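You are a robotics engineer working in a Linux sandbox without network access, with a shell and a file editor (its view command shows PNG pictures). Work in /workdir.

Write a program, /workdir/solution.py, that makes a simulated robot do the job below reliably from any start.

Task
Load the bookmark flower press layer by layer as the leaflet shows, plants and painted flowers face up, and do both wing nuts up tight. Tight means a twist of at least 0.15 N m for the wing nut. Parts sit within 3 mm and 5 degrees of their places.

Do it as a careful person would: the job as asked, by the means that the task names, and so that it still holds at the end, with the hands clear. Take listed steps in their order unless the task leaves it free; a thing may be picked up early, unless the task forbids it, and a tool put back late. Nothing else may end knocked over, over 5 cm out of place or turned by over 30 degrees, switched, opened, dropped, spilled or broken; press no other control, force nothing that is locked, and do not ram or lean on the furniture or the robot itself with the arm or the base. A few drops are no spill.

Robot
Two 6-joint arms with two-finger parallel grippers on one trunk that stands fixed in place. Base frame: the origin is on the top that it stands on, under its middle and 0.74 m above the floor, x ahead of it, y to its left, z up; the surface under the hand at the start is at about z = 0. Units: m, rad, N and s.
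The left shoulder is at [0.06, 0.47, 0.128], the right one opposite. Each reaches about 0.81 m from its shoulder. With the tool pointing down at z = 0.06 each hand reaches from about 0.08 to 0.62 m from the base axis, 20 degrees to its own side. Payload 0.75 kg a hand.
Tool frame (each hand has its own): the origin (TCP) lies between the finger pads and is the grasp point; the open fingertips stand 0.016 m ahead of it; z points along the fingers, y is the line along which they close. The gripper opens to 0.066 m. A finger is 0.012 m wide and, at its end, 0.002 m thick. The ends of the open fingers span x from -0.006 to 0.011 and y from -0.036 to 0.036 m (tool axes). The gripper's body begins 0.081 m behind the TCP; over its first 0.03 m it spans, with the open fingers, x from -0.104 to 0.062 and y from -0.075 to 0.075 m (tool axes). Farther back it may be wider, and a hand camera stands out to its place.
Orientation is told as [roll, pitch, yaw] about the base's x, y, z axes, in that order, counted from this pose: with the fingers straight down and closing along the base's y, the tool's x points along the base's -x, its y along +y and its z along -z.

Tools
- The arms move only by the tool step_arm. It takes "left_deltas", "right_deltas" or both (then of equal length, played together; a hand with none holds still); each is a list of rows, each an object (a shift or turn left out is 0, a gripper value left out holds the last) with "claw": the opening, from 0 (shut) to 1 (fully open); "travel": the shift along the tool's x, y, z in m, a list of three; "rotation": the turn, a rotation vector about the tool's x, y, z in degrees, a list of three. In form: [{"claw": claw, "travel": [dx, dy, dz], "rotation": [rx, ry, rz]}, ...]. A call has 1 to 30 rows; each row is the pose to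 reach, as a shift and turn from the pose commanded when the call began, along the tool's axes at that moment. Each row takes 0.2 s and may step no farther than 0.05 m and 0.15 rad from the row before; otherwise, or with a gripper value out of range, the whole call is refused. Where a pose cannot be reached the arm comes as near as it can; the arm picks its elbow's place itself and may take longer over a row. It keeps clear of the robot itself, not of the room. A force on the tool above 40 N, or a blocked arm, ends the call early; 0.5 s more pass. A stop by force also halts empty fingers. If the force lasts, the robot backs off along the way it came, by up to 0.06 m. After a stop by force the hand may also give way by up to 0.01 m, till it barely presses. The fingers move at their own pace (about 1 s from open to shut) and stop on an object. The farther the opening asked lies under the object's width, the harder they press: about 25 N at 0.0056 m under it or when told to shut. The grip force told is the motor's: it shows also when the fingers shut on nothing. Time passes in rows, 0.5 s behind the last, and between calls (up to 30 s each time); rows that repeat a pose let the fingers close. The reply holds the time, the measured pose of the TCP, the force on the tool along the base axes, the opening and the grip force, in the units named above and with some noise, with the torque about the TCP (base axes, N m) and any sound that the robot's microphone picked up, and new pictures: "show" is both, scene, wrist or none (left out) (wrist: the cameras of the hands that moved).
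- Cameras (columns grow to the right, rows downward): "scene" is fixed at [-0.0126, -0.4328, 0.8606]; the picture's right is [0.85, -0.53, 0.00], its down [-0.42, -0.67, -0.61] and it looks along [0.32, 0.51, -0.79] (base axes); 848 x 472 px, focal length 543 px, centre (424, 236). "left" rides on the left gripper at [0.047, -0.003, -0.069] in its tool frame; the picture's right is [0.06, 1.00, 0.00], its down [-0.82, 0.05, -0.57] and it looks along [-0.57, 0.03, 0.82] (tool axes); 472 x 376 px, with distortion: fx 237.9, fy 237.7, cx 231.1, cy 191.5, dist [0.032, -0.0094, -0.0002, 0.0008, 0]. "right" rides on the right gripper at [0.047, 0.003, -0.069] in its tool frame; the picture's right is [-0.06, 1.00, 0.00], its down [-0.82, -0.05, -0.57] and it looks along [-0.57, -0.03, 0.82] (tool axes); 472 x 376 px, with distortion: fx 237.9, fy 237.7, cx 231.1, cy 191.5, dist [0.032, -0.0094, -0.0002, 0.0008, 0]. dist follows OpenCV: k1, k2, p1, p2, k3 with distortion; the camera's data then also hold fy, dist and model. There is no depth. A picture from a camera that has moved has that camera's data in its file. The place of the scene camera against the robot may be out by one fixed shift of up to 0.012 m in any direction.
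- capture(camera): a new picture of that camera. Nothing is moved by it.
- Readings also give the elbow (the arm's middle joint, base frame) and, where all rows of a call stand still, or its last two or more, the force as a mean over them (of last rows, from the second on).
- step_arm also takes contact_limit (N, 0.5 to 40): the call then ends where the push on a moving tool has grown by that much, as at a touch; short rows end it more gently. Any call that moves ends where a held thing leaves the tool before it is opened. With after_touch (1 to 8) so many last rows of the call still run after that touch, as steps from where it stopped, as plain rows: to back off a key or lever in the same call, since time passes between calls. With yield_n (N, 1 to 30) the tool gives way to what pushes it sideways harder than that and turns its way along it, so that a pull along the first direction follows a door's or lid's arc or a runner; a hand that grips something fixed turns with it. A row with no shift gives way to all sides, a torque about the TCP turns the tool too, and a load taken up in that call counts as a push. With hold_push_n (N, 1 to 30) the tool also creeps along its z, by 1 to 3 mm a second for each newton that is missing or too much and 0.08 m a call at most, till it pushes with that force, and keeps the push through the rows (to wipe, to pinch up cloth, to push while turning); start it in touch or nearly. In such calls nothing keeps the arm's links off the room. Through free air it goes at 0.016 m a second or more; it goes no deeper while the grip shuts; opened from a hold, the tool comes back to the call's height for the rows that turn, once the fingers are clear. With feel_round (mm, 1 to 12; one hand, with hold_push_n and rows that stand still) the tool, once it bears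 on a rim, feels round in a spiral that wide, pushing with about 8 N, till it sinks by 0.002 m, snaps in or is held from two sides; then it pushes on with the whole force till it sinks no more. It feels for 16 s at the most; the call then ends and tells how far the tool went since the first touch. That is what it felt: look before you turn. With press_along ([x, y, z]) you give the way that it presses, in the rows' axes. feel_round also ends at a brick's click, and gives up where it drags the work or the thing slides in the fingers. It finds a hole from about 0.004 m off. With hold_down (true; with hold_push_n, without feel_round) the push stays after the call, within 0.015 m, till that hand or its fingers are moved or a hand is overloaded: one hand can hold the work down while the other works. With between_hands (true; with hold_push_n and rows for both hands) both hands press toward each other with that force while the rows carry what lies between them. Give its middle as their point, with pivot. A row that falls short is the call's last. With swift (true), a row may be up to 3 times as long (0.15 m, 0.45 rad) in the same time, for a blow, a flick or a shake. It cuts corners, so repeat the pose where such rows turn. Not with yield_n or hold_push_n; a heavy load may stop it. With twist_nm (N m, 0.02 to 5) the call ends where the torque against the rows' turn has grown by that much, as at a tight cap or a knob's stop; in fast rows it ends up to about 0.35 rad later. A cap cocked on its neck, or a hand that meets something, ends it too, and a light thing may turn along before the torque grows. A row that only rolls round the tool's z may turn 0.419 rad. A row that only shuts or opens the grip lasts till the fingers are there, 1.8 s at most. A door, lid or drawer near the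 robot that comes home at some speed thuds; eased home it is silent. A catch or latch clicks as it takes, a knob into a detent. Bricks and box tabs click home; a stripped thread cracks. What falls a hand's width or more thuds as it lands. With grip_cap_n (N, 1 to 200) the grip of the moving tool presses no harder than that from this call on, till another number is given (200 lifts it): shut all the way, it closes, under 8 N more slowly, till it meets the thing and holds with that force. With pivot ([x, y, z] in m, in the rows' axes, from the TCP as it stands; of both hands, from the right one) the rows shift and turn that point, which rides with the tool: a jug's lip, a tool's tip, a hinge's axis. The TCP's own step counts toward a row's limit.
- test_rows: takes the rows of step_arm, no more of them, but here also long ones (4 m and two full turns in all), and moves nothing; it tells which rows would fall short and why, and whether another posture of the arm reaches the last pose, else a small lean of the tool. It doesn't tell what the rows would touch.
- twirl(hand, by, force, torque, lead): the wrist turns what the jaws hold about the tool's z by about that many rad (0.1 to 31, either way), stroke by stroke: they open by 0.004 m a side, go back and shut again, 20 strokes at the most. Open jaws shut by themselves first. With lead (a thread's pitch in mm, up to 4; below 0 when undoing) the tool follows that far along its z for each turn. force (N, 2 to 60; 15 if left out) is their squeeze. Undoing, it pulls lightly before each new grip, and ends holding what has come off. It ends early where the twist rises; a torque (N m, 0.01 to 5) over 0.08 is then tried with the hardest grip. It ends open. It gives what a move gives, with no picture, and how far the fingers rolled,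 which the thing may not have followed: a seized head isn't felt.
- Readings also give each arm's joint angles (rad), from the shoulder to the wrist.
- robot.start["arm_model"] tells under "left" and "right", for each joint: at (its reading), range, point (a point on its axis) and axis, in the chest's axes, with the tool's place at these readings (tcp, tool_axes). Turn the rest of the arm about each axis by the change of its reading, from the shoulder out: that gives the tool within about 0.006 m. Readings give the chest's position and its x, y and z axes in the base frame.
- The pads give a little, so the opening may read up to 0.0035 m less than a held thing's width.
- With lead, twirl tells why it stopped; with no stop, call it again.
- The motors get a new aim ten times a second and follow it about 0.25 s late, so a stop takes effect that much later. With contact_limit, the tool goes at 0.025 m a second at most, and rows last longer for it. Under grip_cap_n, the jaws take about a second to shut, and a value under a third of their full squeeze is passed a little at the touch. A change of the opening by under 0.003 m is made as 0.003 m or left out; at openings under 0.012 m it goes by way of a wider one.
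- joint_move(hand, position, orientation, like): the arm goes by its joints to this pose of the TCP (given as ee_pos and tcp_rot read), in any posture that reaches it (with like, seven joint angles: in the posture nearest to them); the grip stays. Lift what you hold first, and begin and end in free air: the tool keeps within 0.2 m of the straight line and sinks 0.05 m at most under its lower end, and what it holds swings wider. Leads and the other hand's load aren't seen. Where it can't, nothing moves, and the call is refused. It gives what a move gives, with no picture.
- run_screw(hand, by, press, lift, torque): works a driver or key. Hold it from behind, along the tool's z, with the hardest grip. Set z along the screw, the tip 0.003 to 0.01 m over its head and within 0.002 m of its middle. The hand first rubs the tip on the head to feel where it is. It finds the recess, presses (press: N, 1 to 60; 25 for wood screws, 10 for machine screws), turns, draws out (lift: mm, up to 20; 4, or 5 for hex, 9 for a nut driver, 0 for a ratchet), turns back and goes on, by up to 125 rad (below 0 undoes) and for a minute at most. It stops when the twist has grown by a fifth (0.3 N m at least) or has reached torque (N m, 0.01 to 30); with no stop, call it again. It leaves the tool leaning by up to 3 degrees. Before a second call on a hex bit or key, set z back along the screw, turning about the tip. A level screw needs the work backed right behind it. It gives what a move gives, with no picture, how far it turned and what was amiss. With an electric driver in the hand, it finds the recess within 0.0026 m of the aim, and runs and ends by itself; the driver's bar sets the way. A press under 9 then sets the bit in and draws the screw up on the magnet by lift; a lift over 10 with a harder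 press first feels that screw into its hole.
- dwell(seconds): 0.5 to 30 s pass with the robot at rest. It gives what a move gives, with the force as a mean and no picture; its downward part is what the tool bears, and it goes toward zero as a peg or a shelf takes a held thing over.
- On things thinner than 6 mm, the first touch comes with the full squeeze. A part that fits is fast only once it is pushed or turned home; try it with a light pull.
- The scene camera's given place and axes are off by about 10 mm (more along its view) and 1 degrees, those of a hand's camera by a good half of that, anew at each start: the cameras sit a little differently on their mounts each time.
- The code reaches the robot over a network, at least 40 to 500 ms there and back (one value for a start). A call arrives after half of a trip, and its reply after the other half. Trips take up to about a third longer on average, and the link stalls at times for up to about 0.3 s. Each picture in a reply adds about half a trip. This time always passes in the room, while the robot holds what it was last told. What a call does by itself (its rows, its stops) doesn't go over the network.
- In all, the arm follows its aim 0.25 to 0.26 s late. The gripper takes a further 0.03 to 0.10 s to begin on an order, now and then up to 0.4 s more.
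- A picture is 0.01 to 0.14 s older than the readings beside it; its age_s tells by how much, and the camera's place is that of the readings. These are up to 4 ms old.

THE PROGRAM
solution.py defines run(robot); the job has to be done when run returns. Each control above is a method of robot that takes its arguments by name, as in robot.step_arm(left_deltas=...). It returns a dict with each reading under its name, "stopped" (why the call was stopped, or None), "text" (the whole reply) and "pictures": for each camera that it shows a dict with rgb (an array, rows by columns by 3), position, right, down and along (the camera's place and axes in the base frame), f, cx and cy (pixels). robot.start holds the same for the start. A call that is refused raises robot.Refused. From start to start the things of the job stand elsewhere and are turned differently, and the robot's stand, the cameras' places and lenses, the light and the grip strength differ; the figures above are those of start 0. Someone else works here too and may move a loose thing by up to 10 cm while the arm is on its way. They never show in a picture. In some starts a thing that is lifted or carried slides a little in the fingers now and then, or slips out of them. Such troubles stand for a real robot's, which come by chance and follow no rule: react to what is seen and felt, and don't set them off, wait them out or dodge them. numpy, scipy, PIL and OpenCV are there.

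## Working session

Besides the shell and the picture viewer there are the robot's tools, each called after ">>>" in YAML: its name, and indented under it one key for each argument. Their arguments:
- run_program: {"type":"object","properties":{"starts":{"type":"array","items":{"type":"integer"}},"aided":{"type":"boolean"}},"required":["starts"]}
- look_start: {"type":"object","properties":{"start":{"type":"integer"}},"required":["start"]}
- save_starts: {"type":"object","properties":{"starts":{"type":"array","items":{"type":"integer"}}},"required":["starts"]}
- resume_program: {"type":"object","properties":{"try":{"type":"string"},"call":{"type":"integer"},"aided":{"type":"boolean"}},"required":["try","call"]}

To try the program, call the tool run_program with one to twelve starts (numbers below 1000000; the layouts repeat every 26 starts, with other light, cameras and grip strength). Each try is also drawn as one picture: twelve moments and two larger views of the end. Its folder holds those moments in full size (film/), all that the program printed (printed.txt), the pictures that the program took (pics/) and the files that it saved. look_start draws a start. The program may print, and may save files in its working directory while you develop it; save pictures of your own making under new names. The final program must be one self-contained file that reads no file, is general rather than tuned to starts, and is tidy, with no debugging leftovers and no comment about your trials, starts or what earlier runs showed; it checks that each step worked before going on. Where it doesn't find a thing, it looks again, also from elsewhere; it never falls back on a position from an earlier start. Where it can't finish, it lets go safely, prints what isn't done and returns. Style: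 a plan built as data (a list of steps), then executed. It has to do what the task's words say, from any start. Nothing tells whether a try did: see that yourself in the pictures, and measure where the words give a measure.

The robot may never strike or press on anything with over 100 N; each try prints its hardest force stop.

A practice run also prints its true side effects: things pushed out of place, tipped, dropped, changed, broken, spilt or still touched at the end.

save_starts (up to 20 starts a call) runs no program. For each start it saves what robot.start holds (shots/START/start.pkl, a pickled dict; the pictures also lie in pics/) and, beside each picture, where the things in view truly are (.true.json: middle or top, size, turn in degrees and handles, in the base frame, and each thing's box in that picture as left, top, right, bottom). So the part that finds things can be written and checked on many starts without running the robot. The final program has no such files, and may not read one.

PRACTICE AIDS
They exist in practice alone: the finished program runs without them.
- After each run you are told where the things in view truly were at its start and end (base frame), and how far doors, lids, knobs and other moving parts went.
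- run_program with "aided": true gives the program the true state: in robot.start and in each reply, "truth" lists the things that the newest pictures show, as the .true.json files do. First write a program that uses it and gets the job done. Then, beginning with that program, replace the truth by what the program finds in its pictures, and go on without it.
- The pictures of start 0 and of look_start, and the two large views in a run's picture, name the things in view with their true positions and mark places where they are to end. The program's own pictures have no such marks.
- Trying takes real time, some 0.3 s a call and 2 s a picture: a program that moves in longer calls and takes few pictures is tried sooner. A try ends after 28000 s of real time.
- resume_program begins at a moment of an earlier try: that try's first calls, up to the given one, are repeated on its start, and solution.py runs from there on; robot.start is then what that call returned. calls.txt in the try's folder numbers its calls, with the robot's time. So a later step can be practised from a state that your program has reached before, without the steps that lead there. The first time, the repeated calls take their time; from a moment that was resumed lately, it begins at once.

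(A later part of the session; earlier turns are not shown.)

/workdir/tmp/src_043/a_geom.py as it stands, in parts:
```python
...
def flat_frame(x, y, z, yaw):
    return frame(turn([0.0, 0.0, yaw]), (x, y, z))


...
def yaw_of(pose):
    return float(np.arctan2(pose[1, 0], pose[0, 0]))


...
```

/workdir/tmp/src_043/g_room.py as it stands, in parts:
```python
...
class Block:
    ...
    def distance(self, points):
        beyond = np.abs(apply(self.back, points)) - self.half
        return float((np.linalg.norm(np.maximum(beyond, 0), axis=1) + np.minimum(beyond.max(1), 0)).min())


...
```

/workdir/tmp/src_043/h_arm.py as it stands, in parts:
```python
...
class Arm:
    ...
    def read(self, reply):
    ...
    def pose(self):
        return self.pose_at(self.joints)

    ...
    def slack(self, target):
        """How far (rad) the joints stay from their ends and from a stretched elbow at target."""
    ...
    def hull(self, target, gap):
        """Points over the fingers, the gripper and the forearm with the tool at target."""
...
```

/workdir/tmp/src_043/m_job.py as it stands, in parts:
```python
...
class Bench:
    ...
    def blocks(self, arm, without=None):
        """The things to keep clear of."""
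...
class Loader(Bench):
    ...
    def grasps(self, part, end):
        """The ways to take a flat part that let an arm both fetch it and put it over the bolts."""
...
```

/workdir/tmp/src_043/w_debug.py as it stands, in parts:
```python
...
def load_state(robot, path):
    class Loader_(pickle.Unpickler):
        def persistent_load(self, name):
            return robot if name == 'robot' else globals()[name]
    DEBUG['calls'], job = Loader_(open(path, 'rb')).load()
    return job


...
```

View /workdir/tmp/a.png

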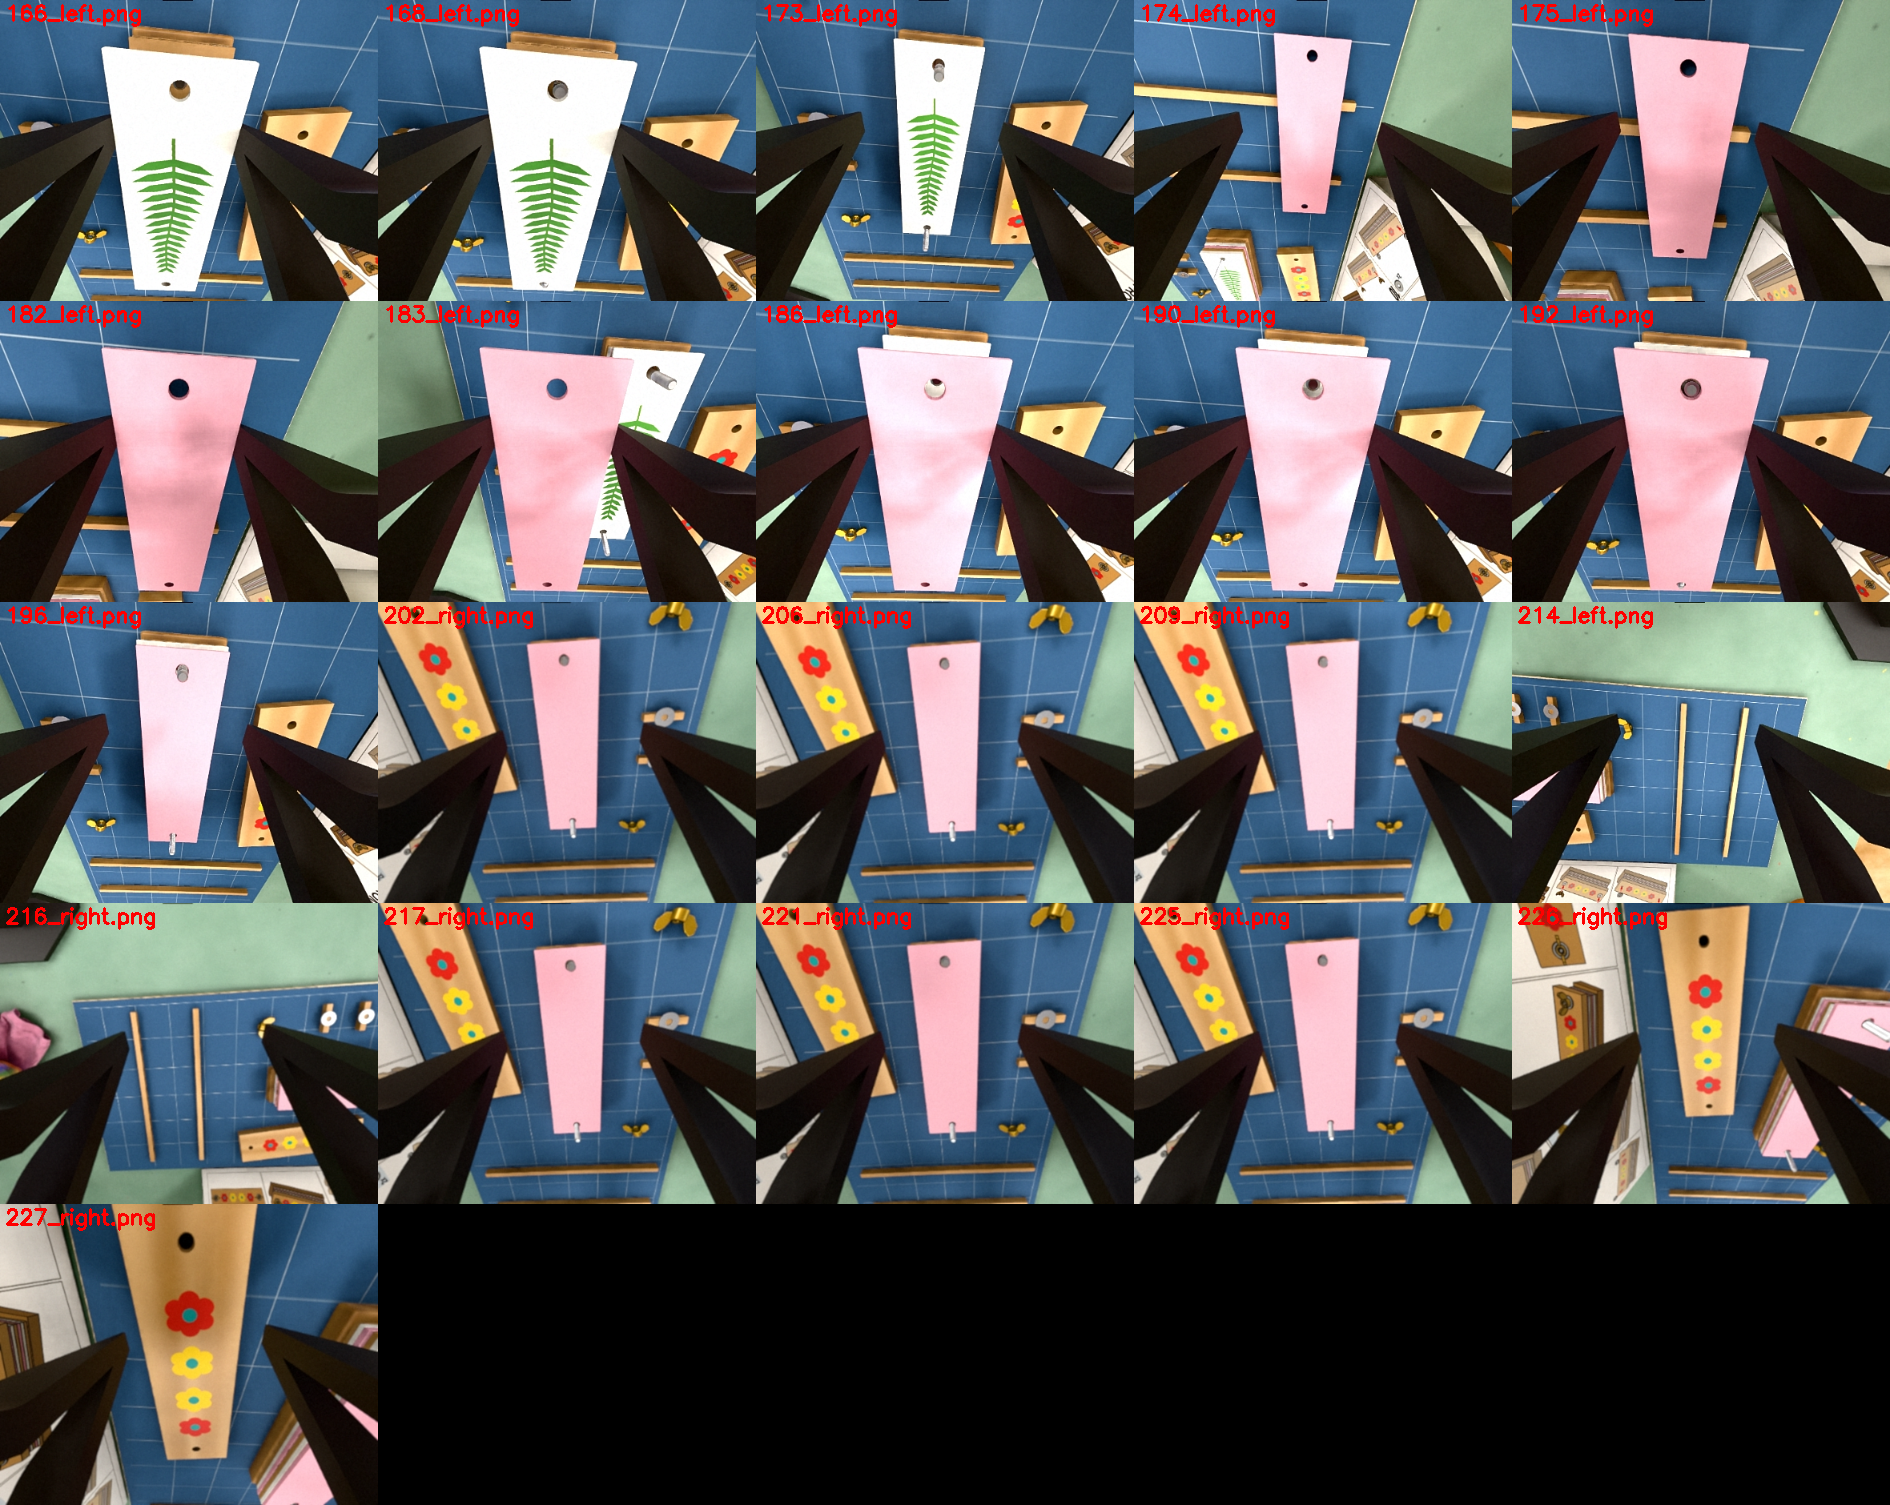

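```bash
cd /workdir; cat src/g_room.py; cat src/h_arm.py; ls runs | grep -E '^04'; ls runs/040_start208
```

```text
# ---------------------------------------------------------------- keeping clear

def box_points(low, high, step):
    """Points over the faces of a box."""
    axes = [np.linspace(a, b, int(np.ceil((b - a) / step)) + 1) for a, b in zip(low, high)]
    points = np.stack(np.meshgrid(*axes), -1).reshape(-1, 3)
    return points[(np.isclose(points, low) | np.isclose(points, high)).any(1)]


BODY = np.vstack([box_points((-0.036, -0.075, -0.111), (0.036, 0.075, -0.081), 0.02),
                  box_points((0.035, -0.016, -0.095), (0.064, 0.016, -0.06), 0.02),
                  box_points((-0.118, -0.026, -0.16), (-0.04, 0.026, -0.1), 0.02),
                  box_points((-0.04, -0.04, -0.24), (0.04, 0.04, -0.111), 0.03)])

# The rails that are part of the mat: x and y of the middle, half the length and half the width.
RAILS = np.array([(x, side * y, half, 0.004) for side in (-1, 1)
                  for x, y, half in ((-0.115, 0.025, 0.02), (-0.005, 0.21, 0.135), (-0.005, 0.3, 0.135))])


def finger_points(gap, depths=(0, 0.004, 0.008, 0.014, 0.021, 0.03, 0.04, 0.05, 0.065, 0.08)):
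    """Points over both fingers at these distances from their ends, in the tool's frame."""
    return np.array([(x, side * (gap / 2 + y), TIP - depth) for depth in depths for side in (-1, 1)
                     for x in np.linspace(max(-0.002 - 0.35 * depth, -0.022), min(0.0085 + 0.19 * depth, 0.022), 3)
                     for y in (0, min(0.002 + 0.49 * depth, 0.025))])


class Block:
    """A box to keep clear of."""

    def __init__(self, pose, low, high):
        self.back = inverse(pose @ frame(None, (np.array(low) + high) / 2))
        self.half = (np.array(high) - low) / 2

    def distance(self, points):
        beyond = np.abs(apply(self.back, points)) - self.half
        return float((np.linalg.norm(np.maximum(beyond, 0), axis=1) + np.minimum(beyond.max(1), 0)).min())


def on_mat(points, margin=0.0):
    return (np.abs(points[:, :2]) < MAT_HALF + margin).all(1)


def over_rail(points, margin):
    return (np.abs(points[:, None, :2] - RAILS[:, :2]) < RAILS[:, 2:] + margin).all(2).any(1)


def cluttered(view, points):
    """The share of the points at which the picture shows something other than bare mat or table."""
    pixels = view.project(points)
    colours = sample(cv2.medianBlur(view.rgb, 5), pixels)
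    taken = ~materials(colours)['ground'] & (colours.max(1) > 45) & (blueness(colours) < 0.12)
    return float((taken & view.clear(pixels)).mean())


LEAFLET = Block(frame(turn([0, np.radians(20), 0]), (MAT_HALF[0] + 0.002, 0, 0)), (0, -0.23, 0), (0.1, 0.23, 0.3))


# ---------------------------------------------------------------- the arms

class Trouble(Exception):
    """A step did not work out; the message says how."""


TRAVEL_HEIGHT = 0.108


def tool_at(origin, heading, lean=0.0):
    """A tool pose with the fingers down and its camera looking toward heading; lean tips the fingers that way."""
    return frame(turn([0, 0, heading]) @ turn([0, -lean, 0]) @ TOOL_DOWN, origin)


class Arm:
    """One arm, moved in the mat's frame.

    Every picture of the grid refines a filter over the arm's place against the mat, the offsets of its
    joints and the seat of its camera, so that the readings give the true pose between pictures.
    """

    DRAG = np.array([0.003, 0.012, 0.005, 0.002, 0.003, 0.004])
    SCATTER = np.array([0.001, 0.002, 0.0015, 0.0025, 0.003, 0.002])
    SAG = np.array([0.0, -0.017, -0.007, 0.0, 0.0, 0.0])

    def __init__(self, rig, hand):
        start = rig.robot.start
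        self.rig, self.hand = rig, hand
        self.side = 1 if hand == 'left' else -1
        self.chain = Chain(start['arm_model'][hand], frame(np.array(start['chest axes']).T, start['chest position']))
        self.place = np.eye(4)
        self.offsets = np.zeros(6)
        self.mount = None
        self.cover = None
        self.tint = np.ones(3)
        self.sag = self.SAG.copy()
        self.adrift = False
        self.doubts = 0
        self.read(start)
        pose, _, axes = self.chain.links(self.joints)
        self.clockwise = np.sign(axes[5] @ pose[:3, 2])
        self.aim = self.joints + self.sag
        self.looked_from = self.joints

    def read(self, reply):
        self.told = frame(Rotation.from_euler('xyz', reply[self.hand + '_tcp_rot']).as_matrix() @ TOOL_DOWN,
                          reply[self.hand + '_ee_pos'])
        rough = np.array(reply[self.hand + '_joint angles'])[Chain.JOINTS]
        fine = self.chain.solve(self.told, rough)
        self.joints = fine if fine is not None and np.abs(fine - rough).max() < 0.012 else rough
        self.gap = reply[self.hand + '_finger_gap']
        self.force = np.array(reply[self.hand + '_contact_force'])
        self.twist = -float(self.told[:3, 2] @ reply[self.hand + '_torque'])

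    def pose_at(self, joints):
        return self.place @ self.chain.forward(joints + self.offsets)

    @property
    def pose(self):
        return self.pose_at(self.joints)

    def joints_for(self, target, near=None):
        """The readings at which the tool truly is at target; None where it can't be."""
        local = inverse(self.place) @ target
        if near is None:
            out = local[:2, 3] - self.chain.points[0, :2]
            swing = np.arctan2(out[1], out[0]) * self.chain.axes[0, 2]
            near = np.array([swing, 0.2, 1.5, 0.0, 1.4, 0.0])
        joints = self.chain.solve(local, near + self.offsets)
        return None if joints is None else joints - self.offsets

    def slack(self, target):
        """How far (rad) the joints stay from their ends and from a stretched elbow at target."""
        joints = self.joints_for(target)
        if joints is None:
            return -1.0
        joints[5] = wrap(joints[5])
        room = np.minimum(joints - self.chain.limits[:, 0], self.chain.limits[:, 1] - joints)
        return float(min(room.min(), joints[2] - 0.35, joints[4] - 0.25, 1.9 - abs(joints[3])))

    def hull(self, target, gap):
        """Points over the fingers, the gripper and the forearm with the tool at target."""
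        points = apply(target, np.vstack([finger_points(gap), BODY]))
        joints = self.joints_for(target)
        if joints is None:
            return points
        elbow, wrist = apply(self.place, self.chain.links(joints + self.offsets)[1][[2, 4]])
        forearm = np.linspace(elbow, wrist, 10)[:, None] + 0.035 * np.vstack([np.eye(3), -np.eye(3)])
        return np.vstack([points, forearm.reshape(-1, 3)])

    # ------------------------------------------------------------ seeing

    def picture(self, reply=None):
        if reply is None:
            reply = self.rig.call('capture', camera=self.hand)
        return View(reply['pictures'][self.hand], self.tint)

    def calibrate(self, reply, least):
        """Seats the camera by the fingertips and the arm by at least so many grid points; tells whether it could."""
        self.tint = colour_cast(reply['pictures'][self.hand]) * dimness(reply['pictures'][self.hand])
        view = self.picture(reply)
        mount, mount_cover, share = fit_mount([(view, self.gap)], inverse(self.told) @ view.told)
        if share < 0.7:
            return False
        hide_fingers(view, mount, self.gap)
        camera = Grid(view).first_fix(self.told @ mount, least)
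        if camera is None:
            return False
        place = camera @ inverse(self.told @ mount)
        self.mount, self.offsets, self.doubts = mount, np.zeros(6), 0
        self.place = flat_frame(0, 0, 0, yaw_of(place))
        self.place[:2, 3] = camera[:2, 3] - (self.place @ self.told @ mount)[:2, 3]
        self.cover = np.diag(np.square([0.03, 0.03, 0.002, 0.005, 0.005, 0.06,
                                        0.025, 0.015, 0.015, 0.035, 0.03, 0.05] + [0.0] * 6))
        self.cover[12:, 12:] = mount_cover
        self._absorb(camera, np.diag(np.square([0.002] * 3 + [0.005] * 3)))
        return True

    def _changed(self, change):
        return nudged(self.place, change[:6]), self.offsets + change[6:12], nudged(self.mount, change[12:])

    def _camera(self):
        """Where the filter puts the camera, and how that depends on the filter's state."""
        camera = self.pose @ self.mount
        columns = []
        for change in 1e-5 * np.eye(18):
            place, offsets, mount = self._changed(change)
            columns.append(difference(place @ self.chain.forward(self.joints + offsets) @ mount, camera) / 1e-5)
        return camera, np.array(columns).T

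    def _absorb(self, seen, noise):
        cover = self.cover
        change = np.zeros(18)
        for _ in range(3):
            camera, slope = self._camera()
            gain = cover @ slope.T @ np.linalg.inv(slope @ cover @ slope.T + noise)
            step = gain @ (difference(seen, camera) + slope @ change) - change
            self.place, self.offsets, self.mount = self._changed(step)
            change += step
        self.cover = (np.eye(18) - gain @ slope) @ cover

    @property
    def lost(self):
        """Whether the grid has shown far from where it was expected, twice running."""
        return self.doubts > 1

    def look(self, reply=None):
        """A new picture, with the camera's true pose."""
        view = self.picture(reply)
        hide_fingers(view, self.mount, self.gap)
        drift = 0.0004 + 0.001 * min(np.abs(self.joints - self.looked_from).max(), 1.0)
        self.looked_from = self.joints
        self.cover[6:12, 6:12] += drift ** 2 * np.eye(6)
        guess, slope = self._camera()
        doubt = slope @ self.cover @ slope.T
        seen, cover, count = Grid(view).locate(guess, 2 * np.sqrt(np.diag(doubt)) + ([0.003] * 3 + [0.012] * 3))
        noise = 0.5 * cover + np.diag(np.square([0.0001] * 3 + [0.0005] * 3))
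        surprise = difference(seen, guess)
        odd = surprise @ np.linalg.solve(doubt + noise, surprise)
        if count >= 150:
            self.doubts = self.doubts + 1 if np.linalg.norm(surprise[:3]) > 0.022 else 0
        if self.lost:
            raise Trouble(f'the {self.hand} arm is not where its readings put it')
        if count >= 150 and not self.doubts:
            if odd > 30:
                self.cover[6:12, 6:12] += drift ** 2 * min(odd / 6, 100) * np.eye(6)
            self._absorb(seen, noise)
        view.pose = self.pose @ self.mount
        view.tool = self.pose
        trace('look', self.hand, 'n', count, 'surprise', surprise * 1e3, 'odd %.0f' % odd, 'tool', view.tool[:3, 3] * 1e3, view=view)
        return view

    # ------------------------------------------------------------ moving

    def spaced(self, aims):
        """The aims, with more put between those that lie too far apart for one row."""
        rows = [self.aim]
        for aim in aims:
            step = difference(self.chain.forward(aim), self.chain.forward(rows[-1]))
            most = 0.415 if np.array_equal(aim[:5], rows[-1][:5]) else 0.145
            count = int(max(np.linalg.norm(step[:3]) / 0.048, np.linalg.norm(step[3:]) / most)) + 1
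            rows += list(np.linspace(rows[-1], aim, count + 1)[1:])
        return rows[1:]

    def send(self, aims, claw=None, claw_from=0, show=False, **options):
        """Plays rows of joint aims; raises Trouble where the arm is stopped or falls short."""
        aims, reply = self.spaced(aims), None
        for first in range(0, len(aims), 30):
            origin = inverse(self.chain.forward(self.aim))
            rows = []
            for number, aim in enumerate(aims[first:first + 30], first):
                step = origin @ self.chain.forward(aim)
                rows.append({'travel': step[:3, 3].tolist(), 'rotation': np.degrees(turn_of(step)).tolist()})
                if claw is not None and number >= claw_from:
                    rows[-1]['claw'] = float(np.clip(claw / FULL_GAP, 0.0, 1.0))
            last = first + 30 >= len(aims)
            reply = self.rig.call('step_arm', show='wrist' if show and last else 'none',
                                  **{self.hand + '_deltas': rows}, **options)
            self.aim = aims[first:first + 30][-1]
            trace_joints(self, rows)
            short = [reply[key] for key in reply if 'out of reach' in key]
            if reply['stopped'] or short:
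                for arm in self.rig.arms.values() if reply['stopped'] else [self]:
                    arm.aim, arm.adrift = arm.joints.copy(), True
                raise Trouble(f"the {self.hand} arm stopped: {reply['stopped'] or short[0]}")
        return reply

    def path(self, targets, pace):
        """Readings along straight lines through the targets, a row apart."""
        joints, pose, rows = self.joints, self.pose, []
        for target in targets:
            goal = self.joints_for(target)
            if goal is not None:
                goal[5] = wrap(goal[5])
            if goal is None or abs(goal[5]) > self.chain.limits[5, 1] - 0.02:
                raise Trouble(f'the {self.hand} arm cannot reach {np.round(target[:3, 3], 3)}')
            swept = [self.pose_at(joints + (goal - joints) * k / 8) for k in range(9)]
            turned = max(np.linalg.norm(difference(a, b)[3:]) for a, b in zip(swept, swept[1:])) * 8
            count = int(np.ceil(max(np.linalg.norm(target[:3, 3] - pose[:3, 3]) / pace, turned / 0.115, 1)))
            for share in np.arange(1, count + 1) / count:
                between = joints + (goal - joints) * share
                on_line = frame(self.pose_at(between)[:3, :3], pose[:3, 3] + (target - pose)[:3, 3] * share)
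                exact = self.joints_for(on_line, between)
                rows.append(between if exact is None else exact)
            joints, pose = goal, target
        return rows

    def follow(self, rows, hold=1, **options):
        """Leads the joints through these readings, with their friction made up for."""
        before, aims = self.joints, []
        reached, way = before, np.zeros(6)
        for joints in rows:
            moving = np.abs(joints - reached) > 0.5 * self.SCATTER
            way = np.where(moving, np.sign(joints - reached), way)
            reached = np.where(moving, joints, reached)
            aims.append(reached + self.sag + way * self.DRAG)
        reply = self.send(aims + aims[-1:] * hold, **options)
        self.learn_sag(way, (self.joints - before) * way > 2 * self.SCATTER, 0.4)
        return reply

    def learn_sag(self, way, slid, rate):
        """Joints that have just slid show how far off their aim they balance."""
        self.sag += rate * slid * np.clip(self.aim - self.joints - way * self.DRAG - self.sag, -0.01, 0.01)

    def go(self, *targets, pace=0.035, **options):
        return self.follow(self.path(targets, pace), **options)

    def rise(self, height, **options):
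        """Lifts the tool straight up till its point is at this height."""
        if self.pose[2, 3] < height - 0.004:
            self.go(raised(self.pose, height), **options)

    def over_to(self, target, look=True, **options):
        """Goes to a pose by way of free air, and looks there."""
        if self.adrift:
            self.rise(TRAVEL_HEIGHT + 0.01, pace=0.015)
            self.reset_to(self.chain.forward(self.joints + self.SAG))
        height = max(TRAVEL_HEIGHT, min(target[2, 3], self.pose[2, 3]))
        way = difference(target, self.pose)
        aside = np.linalg.norm(way[:2]) >= 0.015 or np.linalg.norm(way[3:]) >= 0.2
        stops = [raised(pose, height) for pose in (self.pose, target) if aside and pose[2, 3] < height - 0.004]
        return (self.go_and_look if look else self.go)(*stops, target, **options)

    def go_and_look(self, *targets, **options):
        return self.look(self.go(*targets, show=True, hold=2, **options))

    def grip(self, gap, **options):
        """Sets the fingers, with the joints aimed where they balance."""
        return self.send([self.joints + self.sag] * 3, claw=gap, claw_from=1, **options)

    @property
    def roll(self):
        """The last joint's angle, counted clockwise as seen from behind the tool."""
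        return self.clockwise * self.joints[5]

    def roll_to(self, roll, pace, hold=2, **options):
        """Turns the last joint alone; the fingers, if they are to be set, go first."""
        goal = np.r_[self.aim[:5], self.clockwise * roll]
        rows = np.linspace(self.aim, goal, int(np.ceil(abs(goal[5] - self.aim[5]) / pace)) + 1)
        return self.send(list(rows[0 if 'claw' in options else 1:]) + [goal] * hold, **options)

    def swivel(self, angle, about, pace, **options):
        """Turns the tool clockwise round an axis that lies this far along its x."""
        axis, aims = self.pose @ frame(None, (about, 0, 0)), []
        for step in np.linspace(0, angle, int(np.ceil(abs(angle) / pace)) + 1)[1:]:
            near = self.joints + np.r_[np.zeros(5), self.clockwise * step]
            joints = self.joints_for(axis @ flat_frame(0, 0, 0, step) @ frame(None, (-about, 0, 0)), near)
            aims.append(self.aim + (near if joints is None else joints) - self.joints)
        return self.send(aims + aims[-1:], **options)

    def bear_down(self, lead):
        """Aims the joints where they balance, but the shoulder this far (rad) beyond, to press lightly."""
        self.send([self.joints + self.sag + [0, lead, 0, 0, 0, 0]])

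    def sunk(self, joints, points, height):
        """The joints with the shoulder alone turned till the points are at this mean height."""
        joints = joints.copy()
        for _ in range(2):
            here, lower = (apply(self.pose_at(joints + [0, step, 0, 0, 0, 0]), points)[:, 2].mean()
                           for step in (0, 1e-3))
            joints[1] += 1e-3 * (height - here) / (lower - here)
        return joints

    def misfit(self, joints, target, points, limits, above):
        """The errors of points riding with the tool, and of its lean and height, each over its limit."""
        wanted = apply(target, points)
        height = apply(self.pose_at(joints), points)[:, 2].mean() - wanted[:, 2].mean()
        if above:
            joints = self.sunk(joints, points, wanted[:, 2].mean())
        pose = self.pose_at(joints)
        errors = (apply(pose, points) - wanted) / [limits[0], limits[0], limits[1]]
        hover = (height - above) / (0.55 * above) if above else 0.0
        return errors, np.r_[difference(pose, target)[3:] / limits[2], hover]

    def dip(self, points, height, tries=3):
        """Lowers the points to a height by the shoulder alone, so that no other joint can slip them aside."""
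        for extra in 0.001 * np.arange(tries):
            start = self.joints
            goal = self.sunk(start, points, height - extra)
            self.follow([start + (goal - start) * share for share in (0.25, 0.5, 0.75, 1.0)])
            if apply(self.pose, points)[:, 2].mean() < height + 0.0008:
                return

    def settle(self, target, points=((0, 0, TIP),), limits=(0.0006, 0.0015, 0.03), above=0.0, tries=24):
        """Nudges the sticky joints till the points are within the limits (sideways, in height, lean).

        With above, the tool stays about that far over the target, placed so that a dip will bring it there.
        """
        boost, asked = np.zeros(6), np.zeros(6)
        for attempt in range(tries + 1):
            errors, lean = self.misfit(self.joints, target, points, limits, above)
            worst = max(np.linalg.norm(errors[:, :2], axis=1).max(), np.abs(errors[:, 2]).max(), np.abs(lean).max())
            near = worst <= 1.0 + 0.07 * max(0, attempt - 6)
            if near or attempt == tries:
                trace('settle', attempt, 'worst %.2f' % worst)
                return near
            error = np.r_[errors.ravel(), lean]
            slope = np.array([np.concatenate(self.misfit(self.joints + step, target, points, limits, above), None)
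                              - error for step in 1e-5 * np.eye(6)]).T / 1e-5
            best, change = np.inf, None
            for chosen in map(np.array, itertools.product((False, True), repeat=6)):
                if chosen.any():
                    step = np.linalg.lstsq(slope[:, chosen], -error, rcond=None)[0]
                    cost = np.sum((error + slope[:, chosen] @ step) ** 2)
                    cost += np.sum((slope * self.SCATTER)[:, chosen] ** 2)
                    if cost < best:
                        best, change = cost, np.zeros(6)
                        change[chosen] = step
            way, before = np.sign(change), self.joints
            boost = np.where(way == asked, np.minimum(boost, 0.012), 0.0)
            aim = before + change + self.sag + way * (self.DRAG + boost)
            self.send([(self.aim + aim) / 2, aim])
            moved = (self.joints - before) * way
            boost = np.where(moved < 0.4 * np.abs(change), boost + 0.8 * self.SCATTER + 0.3 * np.abs(change), 0.0)
            asked = way
            self.learn_sag(way, moved > self.SCATTER, 0.3)

    def reset_to(self, told):
        """Goes by the joints to a pose as the readings give it, after which the aim is known exactly."""
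        angles = Rotation.from_matrix(told[:3, :3] @ TOOL_DOWN).as_euler('xyz')
        like = self.chain.solve(told, self.joints)
        self.adrift = False
        self.rig.call('joint_move', hand=self.hand, position=told[:3, 3].tolist(), orientation=angles.tolist(),
                      like=np.insert(self.joints if like is None else like, 2, 0.0).tolist())
        aim, self.sag = self.chain.solve(told, self.joints), self.SAG.copy()
        self.aim = self.joints + self.sag if aim is None else aim


class Rig:
    """The robot with both its arms."""

    def __init__(self, robot):
        self.robot = robot
        self.arms = {hand: Arm(self, hand) for hand in ('left', 'right')}

    def call(self, control, **arguments):
        try:
            reply = getattr(self.robot, control)(**arguments)
        except self.robot.Refused as refusal:
            raise Trouble(f'{control} was refused: {refusal}') from refusal
        for arm in self.arms.values():
            if arm.hand + '_ee_pos' in reply:
                arm.read(reply)
        record(control, arguments, reply)
        return reply
040_start200
040_start201
040_start202
040_start203
040_start204
040_start205
040_start206
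040_start207
040_start208
040_start209
040_start210
040_start211
041_start209
042_start209
043_start212
043_start213
043_start214
043_start215
043_start216
043_start217
043_start218
043_start219
043_start220
043_start221
043_start222
043_start223
calls.txt
film
film.png
joints.txt
pics
printed.txt
solution.py
state_1.pkl
state_10.pkl
state_11.pkl
state_2.pkl
state_3.pkl
state_4.pkl
state_5.pkl
state_6.pkl
state_7.pkl
state_8.pkl
state_9.pkl
trace.txt
views
```

```bash
cd /workdir; cat > exp/askew.py <<'E'
from dev import *
exec(open('src/z_main.py').read())
class R: pass
def getjob(run,label):
    return load_state(R(),f'{run}/state_{label}.pkl')
if __name__=='__main__':
    job=getjob('runs/040_start209',6)
    for p in job.parts: print(p.kind,p.pose[:3,3],np.degrees(yaw_of(p.pose)))
    print('press',job.press[:3,3],np.degrees(yaw_of(job.press)))
    part=[p for p in job.parts if p.kind=='top board'][0]
    part.pose=flat_frame(0.092,-0.041,part.pose[2,3],np.radians(98))
    for cost,g,poses in sorted(job.grasps(part,0),key=lambda o:o[0]):
        sl=[g.arm.slack(p) for p in poses]
        pts=g.arm.hull(g.tool,g.opening)
        ds=[b.distance(pts) for b in job.blocks(g.arm,part)]
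        print(g.arm.hand,'%.2f'%cost,'off %.3f'%np.linalg.norm(g.held[:3,3]),'yaw %.0f'%np.degrees(yaw_of(g.tool)),np.round(sl,2),np.round(np.array(ds)*1e3,1)[:6])
E
PYTHONPATH=. python exp/askew.py
```

```text
Traceback (most recent call last):
  File "/workdir/exp/askew.py", line 1, in <module>
    from dev import *
  File "/workdir/dev.py", line 2, in <module>
    for f in sorted(glob.glob('/workdir/src/[a-w]_*.py')): exec(compile(open(f).read(),f,'exec'))
                                                           ~~~~^^^^^^^^^^^^^^^^^^^^^^^^^^^^^^^^^^
  File "/workdir/src/a_geom.py", line 11, in <module>
    import cv2
ModuleNotFoundError: No module named 'cv2'
```

```bash
cd /workdir; PYTHONPATH=.:$PYTHONPATH python exp/askew.py
```

```text
Traceback (most recent call last):
  File "/workdir/exp/askew.py", line 7, in <module>
    job=getjob('runs/040_start209',6)
  File "/workdir/exp/askew.py", line 5, in getjob
    return load_state(R(),f'{run}/state_{label}.pkl')
  File "/workdir/src/w_debug.py", line 67, in load_state
    DEBUG['calls'], job = Loader_(open(path, 'rb')).load()
                          ~~~~~~~~~~~~~~~~~~~~~~~~~~~~~~^^
  File "/workdir/src/w_debug.py", line 66, in persistent_load
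    return robot if name == 'robot' else globals()[name]
                                         ~~~~~~~~~^^^^^^
KeyError: 'Job'
```

```bash
cd /workdir; sed -i "s|^exec(open('src/z_main.py').read())|import dev; exec(open('src/z_main.py').read(),dev.__dict__)|" exp/askew.py; PYTHONPATH=.:$PYTHONPATH python exp/askew.py
```

```text
top board [ 0.095  -0.0001  0.02  ] 90.02478818678641
top board [ 0.095  -0.0206  0.02  ] 89.92146445619275
washer [-0.1148 -0.0249  0.019 ] -0.00165623593050789
washer [-0.1148  0.0253  0.019 ] -0.0034325408153078356
press [-0.0154  0.0007  0.022 ] 89.85824046658692
right 1.10 off 0.043 yaw -82 [0.4  0.4  0.62 0.66] [ 22.7 355.3 336.3  29.   49.7 101.2]
right 1.25 off 0.059 yaw -82 [0.44 0.49 0.67 0.71] [ 20.5 359.2 342.6  31.3  50.9 111.8]
right 1.30 off 0.046 yaw -82 [0.49 0.56 0.73 0.79] [ 17.4 360.8 352.2  30.9  50.7 129.7]
right 1.40 off 0.028 yaw -82 [0.36 0.3  0.57 0.61] [ 24.7 352.5 330.9  26.9  49.9  93.4]
right 1.45 off 0.048 yaw -82 [0.54 0.62 0.63 0.78] [ 12.8 365.4 364.1  32.2  52.  152. ]
right 1.45 off 0.063 yaw -82 [0.52 0.59 0.78 0.83] [ 15.2 365.6 358.6  33.2  54.5 141.3]
right 1.55 off 0.077 yaw -82 [0.48 0.54 0.72 0.77] [ 18.1 364.2 349.3  34.4  52.7 124.6]
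right 1.60 off 0.065 yaw -82 [0.56 0.65 0.62 0.77] [ 10.5 370.9 370.4  35.1  57.9 164.2]
right 1.60 off 0.031 yaw -82 [0.46 0.52 0.69 0.74] [ 19.3 357.2 346.7  28.9  50.  120.6]
right 1.75 off 0.033 yaw -82 [0.51 0.59 0.65 0.8 ] [ 14.7 361.2 358.4  30.2  49.9 142. ]
right 1.75 off 0.081 yaw -82 [0.55 0.63 0.75 0.88] [ 12.8 371.4 365.3  39.9  63.2 154.6]
right 1.90 off 0.083 yaw -82 [0.59 0.68 0.6  0.76] [  8.2 377.4 377.2  44.2  68.3 178. ]
left 2.80 off 0.043 yaw -82 [-1.   -1.    0.51  0.53] [ 22.7 358.3 382.3  29.   49.7 101.2]
left 2.95 off 0.059 yaw -82 [-1.   -1.    0.57  0.6 ] [ 20.5 362.1 387.2  31.3  50.9 111.8]
left 3.00 off 0.046 yaw -82 [-1.   -1.    0.64  0.68] [ 17.4 363.7 388.1  30.9  50.7 129.7]
left 3.10 off 0.028 yaw -82 [-1.   -1.    0.45  0.41] [ 24.7 355.5 378.6  26.9  49.9  93.4]
left 3.15 off 0.048 yaw -82 [-1.   -1.    0.71  0.77] [ 12.8 368.3 393.3  32.2  52.  152. ]
left 3.15 off 0.063 yaw -82 [-1.   -1.    0.69  0.73] [ 15.2 368.5 393.8  33.2  54.5 141.3]
left 3.25 off 0.077 yaw -82 [-1.   -1.    0.62  0.66] [ 18.1 367.  393.1  34.4  52.7 124.6]
left 3.30 off 0.065 yaw -82 [-1.   -1.    0.71  0.81] [ 10.5 373.7 399.5  35.1  57.9 164.2]
left 3.30 off 0.031 yaw -82 [-1.   -1.    0.6   0.63] [ 19.3 360.2 383.7  28.9  50.  120.6]
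left 3.45 off 0.033 yaw -82 [-1.   -1.    0.67  0.73] [ 14.7 364.1 388.3  30.2  49.9 142. ]
left 3.45 off 0.081 yaw -82 [-1.   -1.    0.73  0.78] [ 12.8 374.3 400.5  39.9  63.2 154.6]
left 3.60 off 0.083 yaw -82 [-1.   -1.    0.69  0.84] [  8.2 380.1 406.8  44.2  68.3 178. ]
left 4.33 off 0.043 yaw 98 [-1.   -1.    0.51  0.53] [ 33.7 345.7 367.3  17.6  58.4  69. ]
left 4.53 off 0.046 yaw 98 [ 0.01 -1.    0.64  0.68] [ 37.9 305.5 304.9  15.5  73.7  49.3]
left 4.68 off 0.048 yaw 98 [0.3  0.23 0.71 0.77] [ 39.2 339.3 315.1  13.5  80.7  34.5]
left 5.15 off 0.059 yaw 98 [-1.   -1.    0.57  0.6 ] [ 35.9 343.3 365.   15.5  68.3  56.1]
left 5.30 off 0.028 yaw 98 [-1.   -1.    0.45  0.41] [ 31.7 347.8 369.4  19.6  52.7  81.6]
left 5.35 off 0.063 yaw 98 [ 0.24 -1.    0.69  0.73] [ 40.1 329.4 310.3  13.2  85.9  38.1]
left 5.45 off 0.077 yaw 98 [-1.   -1.    0.62  0.66] [ 38.3 340.7 363.2  13.2  81.4  45.4]
left 5.50 off 0.065 yaw 98 [0.37 0.41 0.71 0.81] [ 41.4 337.1 320.4  11.8  94.6  25.3]
left 5.50 off 0.031 yaw 98 [-1.   -1.    0.6   0.63] [ 36.  344.1 366.   17.6  64.1  61.4]
left 5.65 off 0.033 yaw 98 [ 0.23 -1.    0.67  0.73] [ 37.2 327.1 310.   15.2  69.5  46.4]
left 5.65 off 0.081 yaw 98 [0.33 0.24 0.73 0.78] [ 42.5 337.5 316.4  10.8 100.3  32.3]
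left 5.80 off 0.083 yaw 98 [0.43 0.5  0.69 0.84] [ 43.7 335.8 325.6   9.4 110.4  23.8]
right 6.23 off 0.043 yaw 98 [-1.   -1.    0.62  0.66] [ 33.7 343.7 365.4  17.6  58.4  69. ]
right 6.43 off 0.046 yaw 98 [-1.   -1.    0.73  0.79] [ 37.9 340.4 362.5  15.5  73.7  49.3]
right 6.58 off 0.048 yaw 98 [-1.   -1.    0.63  0.78] [ 39.2 337.9 361.1  13.5  80.7  34.5]
right 7.05 off 0.059 yaw 98 [-1.   -1.    0.67  0.71] [ 35.9 341.7 363.3  15.5  68.3  56.1]
right 7.20 off 0.028 yaw 98 [ 0.01 -1.    0.57  0.61] [ 31.7 309.  308.8  19.6  52.7  81.6]
right 7.25 off 0.063 yaw 98 [-1.   -1.    0.78  0.83] [ 40.1 338.3 361.2  13.2  85.9  38.1]
right 7.35 off 0.077 yaw 98 [-1.   -1.    0.72  0.77] [ 38.3 339.5 361.5  13.2  81.4  45.4]
right 7.40 off 0.031 yaw 98 [-1.   -1.    0.69  0.74] [ 36.  342.2 364.3  17.6  64.1  61.4]
right 7.40 off 0.065 yaw 98 [-1.   -1.    0.62  0.77] [ 41.4 335.9 360.6  11.8  94.6  25.3]
right 7.55 off 0.081 yaw 98 [-1.   -1.    0.75  0.88] [ 42.5 336.3 360.6  10.8 100.3  32.3]
right 7.55 off 0.033 yaw 98 [-1.   -1.    0.65  0.8 ] [ 37.2 339.7 362.3  15.2  69.5  46.4]
right 7.70 off 0.083 yaw 98 [-1.   -1.    0.6   0.76] [ 43.7 334.5 360.6   9.4 110.4  23.8]
```

```bash
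cd /workdir; cat src/b_view.py | sed -n 1,122p; sed -n 60,119p src/c_grid.py; cat runs/043_start221/pics/202_right.json
```

```text
# ---------------------------------------------------------------- pictures

class View:
    """One picture with its lens; pose is the camera's frame (right, down, along) on the mat."""

    def __init__(self, picture, tint=(1.0, 1.0, 1.0)):
        self.rgb = np.minimum(np.asarray(picture['rgb'])[..., :3] / tint, 255 / max(*tint, 1)).astype(np.float32)
        self.height, self.width = self.rgb.shape[:2]
        self.focal = np.array([picture['f'], picture.get('fy', picture['f'])], float)
        self.centre = np.array([picture['cx'], picture['cy']], float) - 0.5
        self.dist = np.array(picture.get('dist', np.zeros(5)), float)
        axes = np.array([picture['right'], picture['down'], picture['along']], float).T
        self.told = frame(Rotation.from_matrix(axes).as_matrix(), picture['position'])
        self.pose = self.told
        self.hidden = np.zeros((self.height, self.width), np.uint8)

    def copy(self):
        twin = copy.copy(self)
        twin.hidden = self.hidden.copy()
        return twin

    def _distort(self, xy):
        k1, k2, p1, p2, k3 = self.dist
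        x, y = xy[..., 0], xy[..., 1]
        r2 = np.minimum(x * x + y * y, 2.5)
        gain = 1 + r2 * (k1 + r2 * (k2 + r2 * k3))
        return np.stack([x * gain + 2 * p1 * x * y + p2 * (r2 + 2 * x * x),
                         y * gain + p1 * (r2 + 2 * y * y) + 2 * p2 * x * y], -1)

    def pixels(self, points):
        """Where points given in the camera's frame show."""
        points = np.asarray(points, float)
        return self._distort(points[..., :2] / np.maximum(points[..., 2:], 1e-3)) * self.focal + self.centre

    def project(self, points):
        return self.pixels(apply(inverse(self.pose), points))

    def rays(self, pixels):
        """Directions in the camera's frame, with a depth of one."""
        seen = (np.asarray(pixels, float) - self.centre) / self.focal
        xy = seen.copy()
        for _ in range(5):
            xy += seen - self._distort(xy)
        return np.concatenate([xy, np.ones_like(xy[..., :1])], -1)

    def on_level(self, pixels, z):
        rays = self.rays(pixels) @ self.pose[:3, :3].T
        return self.pose[:3, 3] + rays * (z - self.pose[2, 3]) / np.minimum(rays[..., 2:], -1e-3)

    def inside(self, pixels, margin=2):
        return ((pixels >= margin) & (pixels <= [self.width - 1 - margin, self.height - 1 - margin])).all(-1)

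    def clear(self, pixels):
        """Which pixels lie in the picture and are not hidden."""
        at = np.clip(np.round(pixels), 0, [self.width - 1, self.height - 1]).astype(int)
        return self.inside(pixels) & (self.hidden[at[..., 1], at[..., 0]] == 0)

    def hide(self, outline, margin=3):
        corners = np.round(np.clip(outline, -3000, 3000)).astype(np.int32)
        cv2.fillPoly(self.hidden, [corners], 1)
        cv2.polylines(self.hidden, [corners], True, 1, 2 * margin)


def sample(image, pixels):
    """Bilinear reading of an image at pixel places of any shape."""
    where = [pixels[..., 1], pixels[..., 0]]
    if image.ndim == 2:
        return ndimage.map_coordinates(image, where, output=np.float32, order=1, mode='nearest')
    return np.stack([sample(image[..., k], pixels) for k in range(image.shape[2])], -1)


def blueness(rgb):
    return (rgb[..., 2] - rgb[..., 0]) / (rgb[..., 2] + rgb[..., 0] + 20.0)


def is_mat(rgb):
    return (blueness(rgb) > 0.2) & (rgb[..., 2] > 1.1 * rgb[..., 1]) & (rgb[..., 1] > 1.15 * rgb[..., 0])


def is_table(rgb):
    return (rgb[..., 1] > 1.07 * rgb[..., 0]) & (rgb[..., 1] > 1.0 * rgb[..., 2]) & (rgb[..., 2] > 0.75 * rgb[..., 1])


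def colour_cast(picture):
    """By what factors a camera tints red, green and blue, told by the table's pale green."""
    red, green, blue = np.asarray(picture['rgb'], float)[..., :3].reshape(-1, 3).T
    table = (red > 0.6 * green) & (red < 0.92 * green) & (blue > 0.65 * green) & (blue < 1.03 * green)
    table &= (green > 70) & (green < 250)
    if table.sum() < 2000:
        return np.ones(3)
    ratios = np.median(np.c_[red, green, blue][table] / green[table, None], 0)
    return np.clip(ratios / [0.8, 1.0, 0.88], 0.88, 1.12)


def dimness(picture):
    """By what factor a camera's pictures are too dark, told by the mat."""
    rgb = np.asarray(picture['rgb'], float)[..., :3]
    blue = rgb[is_mat(rgb), 2]
    return np.clip(np.median(blue) / 90, 0.6, 1) if len(blue) > 2000 else 1.0


def line_points(view):
    """Points on the mat's thin pale lines, with the direction across the line at each."""
    image = view.rgb[..., 0] + 0.5 * view.rgb[..., 1]
    dx, dy, dxx, dxy, dyy = (ndimage.gaussian_filter(image, 1.2, order=order)
                             for order in ((0, 1), (1, 0), (0, 2), (1, 1), (2, 0)))
    bend = (dxx + dyy) / 2 - np.hypot((dxx - dyy) / 2, dxy)
    rows, cols = np.nonzero(bend < -1.3)
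    at = rows, cols
    angle = 0.5 * np.arctan2(2 * dxy[at], dxx[at] - dyy[at]) + np.pi / 2
    across = np.stack([np.cos(angle), np.sin(angle)], 1)
    offset = -(dx[at] * across[:, 0] + dy[at] * across[:, 1]) / bend[at]
    points = np.stack([cols, rows], 1) + offset[:, None] * across
    keep = (np.abs(offset) < 0.55) & view.inside(points, 4) & (dxx[at] + dyy[at] - bend[at] > 0.4 * bend[at])
    points, across = points[keep], across[keep]
    soft = cv2.GaussianBlur(view.rgb, (0, 0), 0.8)
    one, two = sample(soft, points + 4 * across), sample(soft, points - 4 * across)
    keep = (np.minimum(blueness(one), blueness(two)) > 0.17) & (np.minimum(one[:, 2], two[:, 2]) > 35)
    keep &= np.abs(one[:, 2] - two[:, 2]) < 0.12 * (one[:, 2] + two[:, 2])
    return points[keep], across[keep]
    def rough(self, guess):
        """Turns the guess till the lines run square, then slides it till they fall on the grid."""
        def lean(pose, change):
            return nudged(pose, np.r_[0, 0, 0, change])

        pose, _ = robust_fit(lambda p: self.families(p)[1] / 0.05, guess, lean, POSE_STEPS[3:],
                             [2, 2, 1, 1, 0.5, 0.5, 0.3], lambda p: difference(p, guess)[3:] / 0.05)
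        axis, skew = self.families(pose)
        height = pose[2, 3] - MAT_TOP
        reach = (self.spots(pose) - pose[:2, 3]) / height
        good = (np.abs(skew) < 0.04) & (np.linalg.norm(reach, axis=1) < 2.0)
        heights = height + np.linspace(-0.025, 0.025, 101)
        waves = np.array([np.exp(2j * np.pi / GRID * np.outer(heights, reach[good & (axis == k), k])).sum(1)
                          for k in (0, 1)])
        best = (np.abs(waves).sum(0) * (1 - 30 * (heights - height) ** 2)).argmax()
        place = -np.angle(waves[:, best]) * GRID / (2 * np.pi)
        place = guess[:2, 3] + wrap(place - guess[:2, 3], GRID)
        return frame(pose[:3, :3], (*place, MAT_TOP + heights[best]))

    def refine(self, pose, guess, spread):
        """The pose that fits best, its covariance and the number of points that bear it out."""
        cover = np.diag(spread ** 2)
        for reach in (8.0, 4.0, 2.0, 1.0):
            chosen, axis, level = self.match(pose, reach)
            pose, cover = robust_fit(lambda p: self.errors(p, chosen, axis, level) / 2.0, pose, nudged, POSE_STEPS,
                                     [reach / 6] * 2, lambda p: difference(p, guess) / spread)
        return pose, cover, int(self.match(pose, 0.7)[0].sum())

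    def locate(self, guess, spread):
        if len(self.rays) < 60:
            return guess, np.diag(spread ** 2), 0
        fits = [self.refine(first, guess, spread) for first in (guess, self.rough(guess))]
        return max(fits, key=lambda fit: fit[2] * np.exp(-0.003 * np.sum((difference(fit[0], guess) / spread) ** 2)))

    def first_fix(self, told, least):
        """The camera's pose over the mat from a rough pose over the table; the mat's rim tells which lines show."""
        if len(self.rays) < least:
            return None
        level = (self.planes @ told[:3, :3].T)
        heading = np.angle(np.exp(4j * np.arctan2(level[:, 1], level[:, 0])).sum()) / 4
        square = flat_frame(0, 0, 0, -heading) @ told
        pose = self.rough(shifted(square, np.r_[-np.median(self.spots(square), 0), 0]))
        view = self.view
        pixels = np.stack(np.meshgrid(np.arange(4, view.width, 5), np.arange(4, view.height, 5)), -1).reshape(-1, 2)
        pixels = pixels[view.clear(pixels)]
        view.pose = pose
        spots = view.on_level(pixels, MAT_TOP)[:, :2]
        colours = sample(view.rgb, pixels)
        near = np.linalg.norm(spots - pose[:2, 3], axis=1) < 0.6
        mat, table = spots[near & is_mat(colours)], spots[near & is_table(colours)]
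        shifts = GRID * np.array(list(itertools.product(range(-5, 6), range(-9, 10))))
        scores = np.array([(np.abs(mat + shift) < MAT_HALF).all(1).sum()
                           - (np.abs(table + shift) < MAT_HALF).all(1).sum() for shift in shifts])
        best, second = np.argsort(-scores)[:2]
        if scores[best] - scores[second] < 20:
            return None
        pose = shifted(pose, np.r_[shifts[best], 0])
        for _ in range(3):
            pose, _, count = self.locate(pose, np.array([0.01] * 3 + [0.03] * 3))
        return pose if count > least else None
{"position": [0.3546, -0.0948, 0.215], "right": [-0.997, 0.0747, -0.0165], "down": [0.0604, 0.9003, 0.431], "along": [0.0472, 0.4288, -0.9022], "f": 237.9, "cx": 231.1, "cy": 191.5, "fy": 237.7, "dist": [0.032, -0.0094, -0.0002, 0.0008, 0], "model": "radial", "age_s": 0.045}
```

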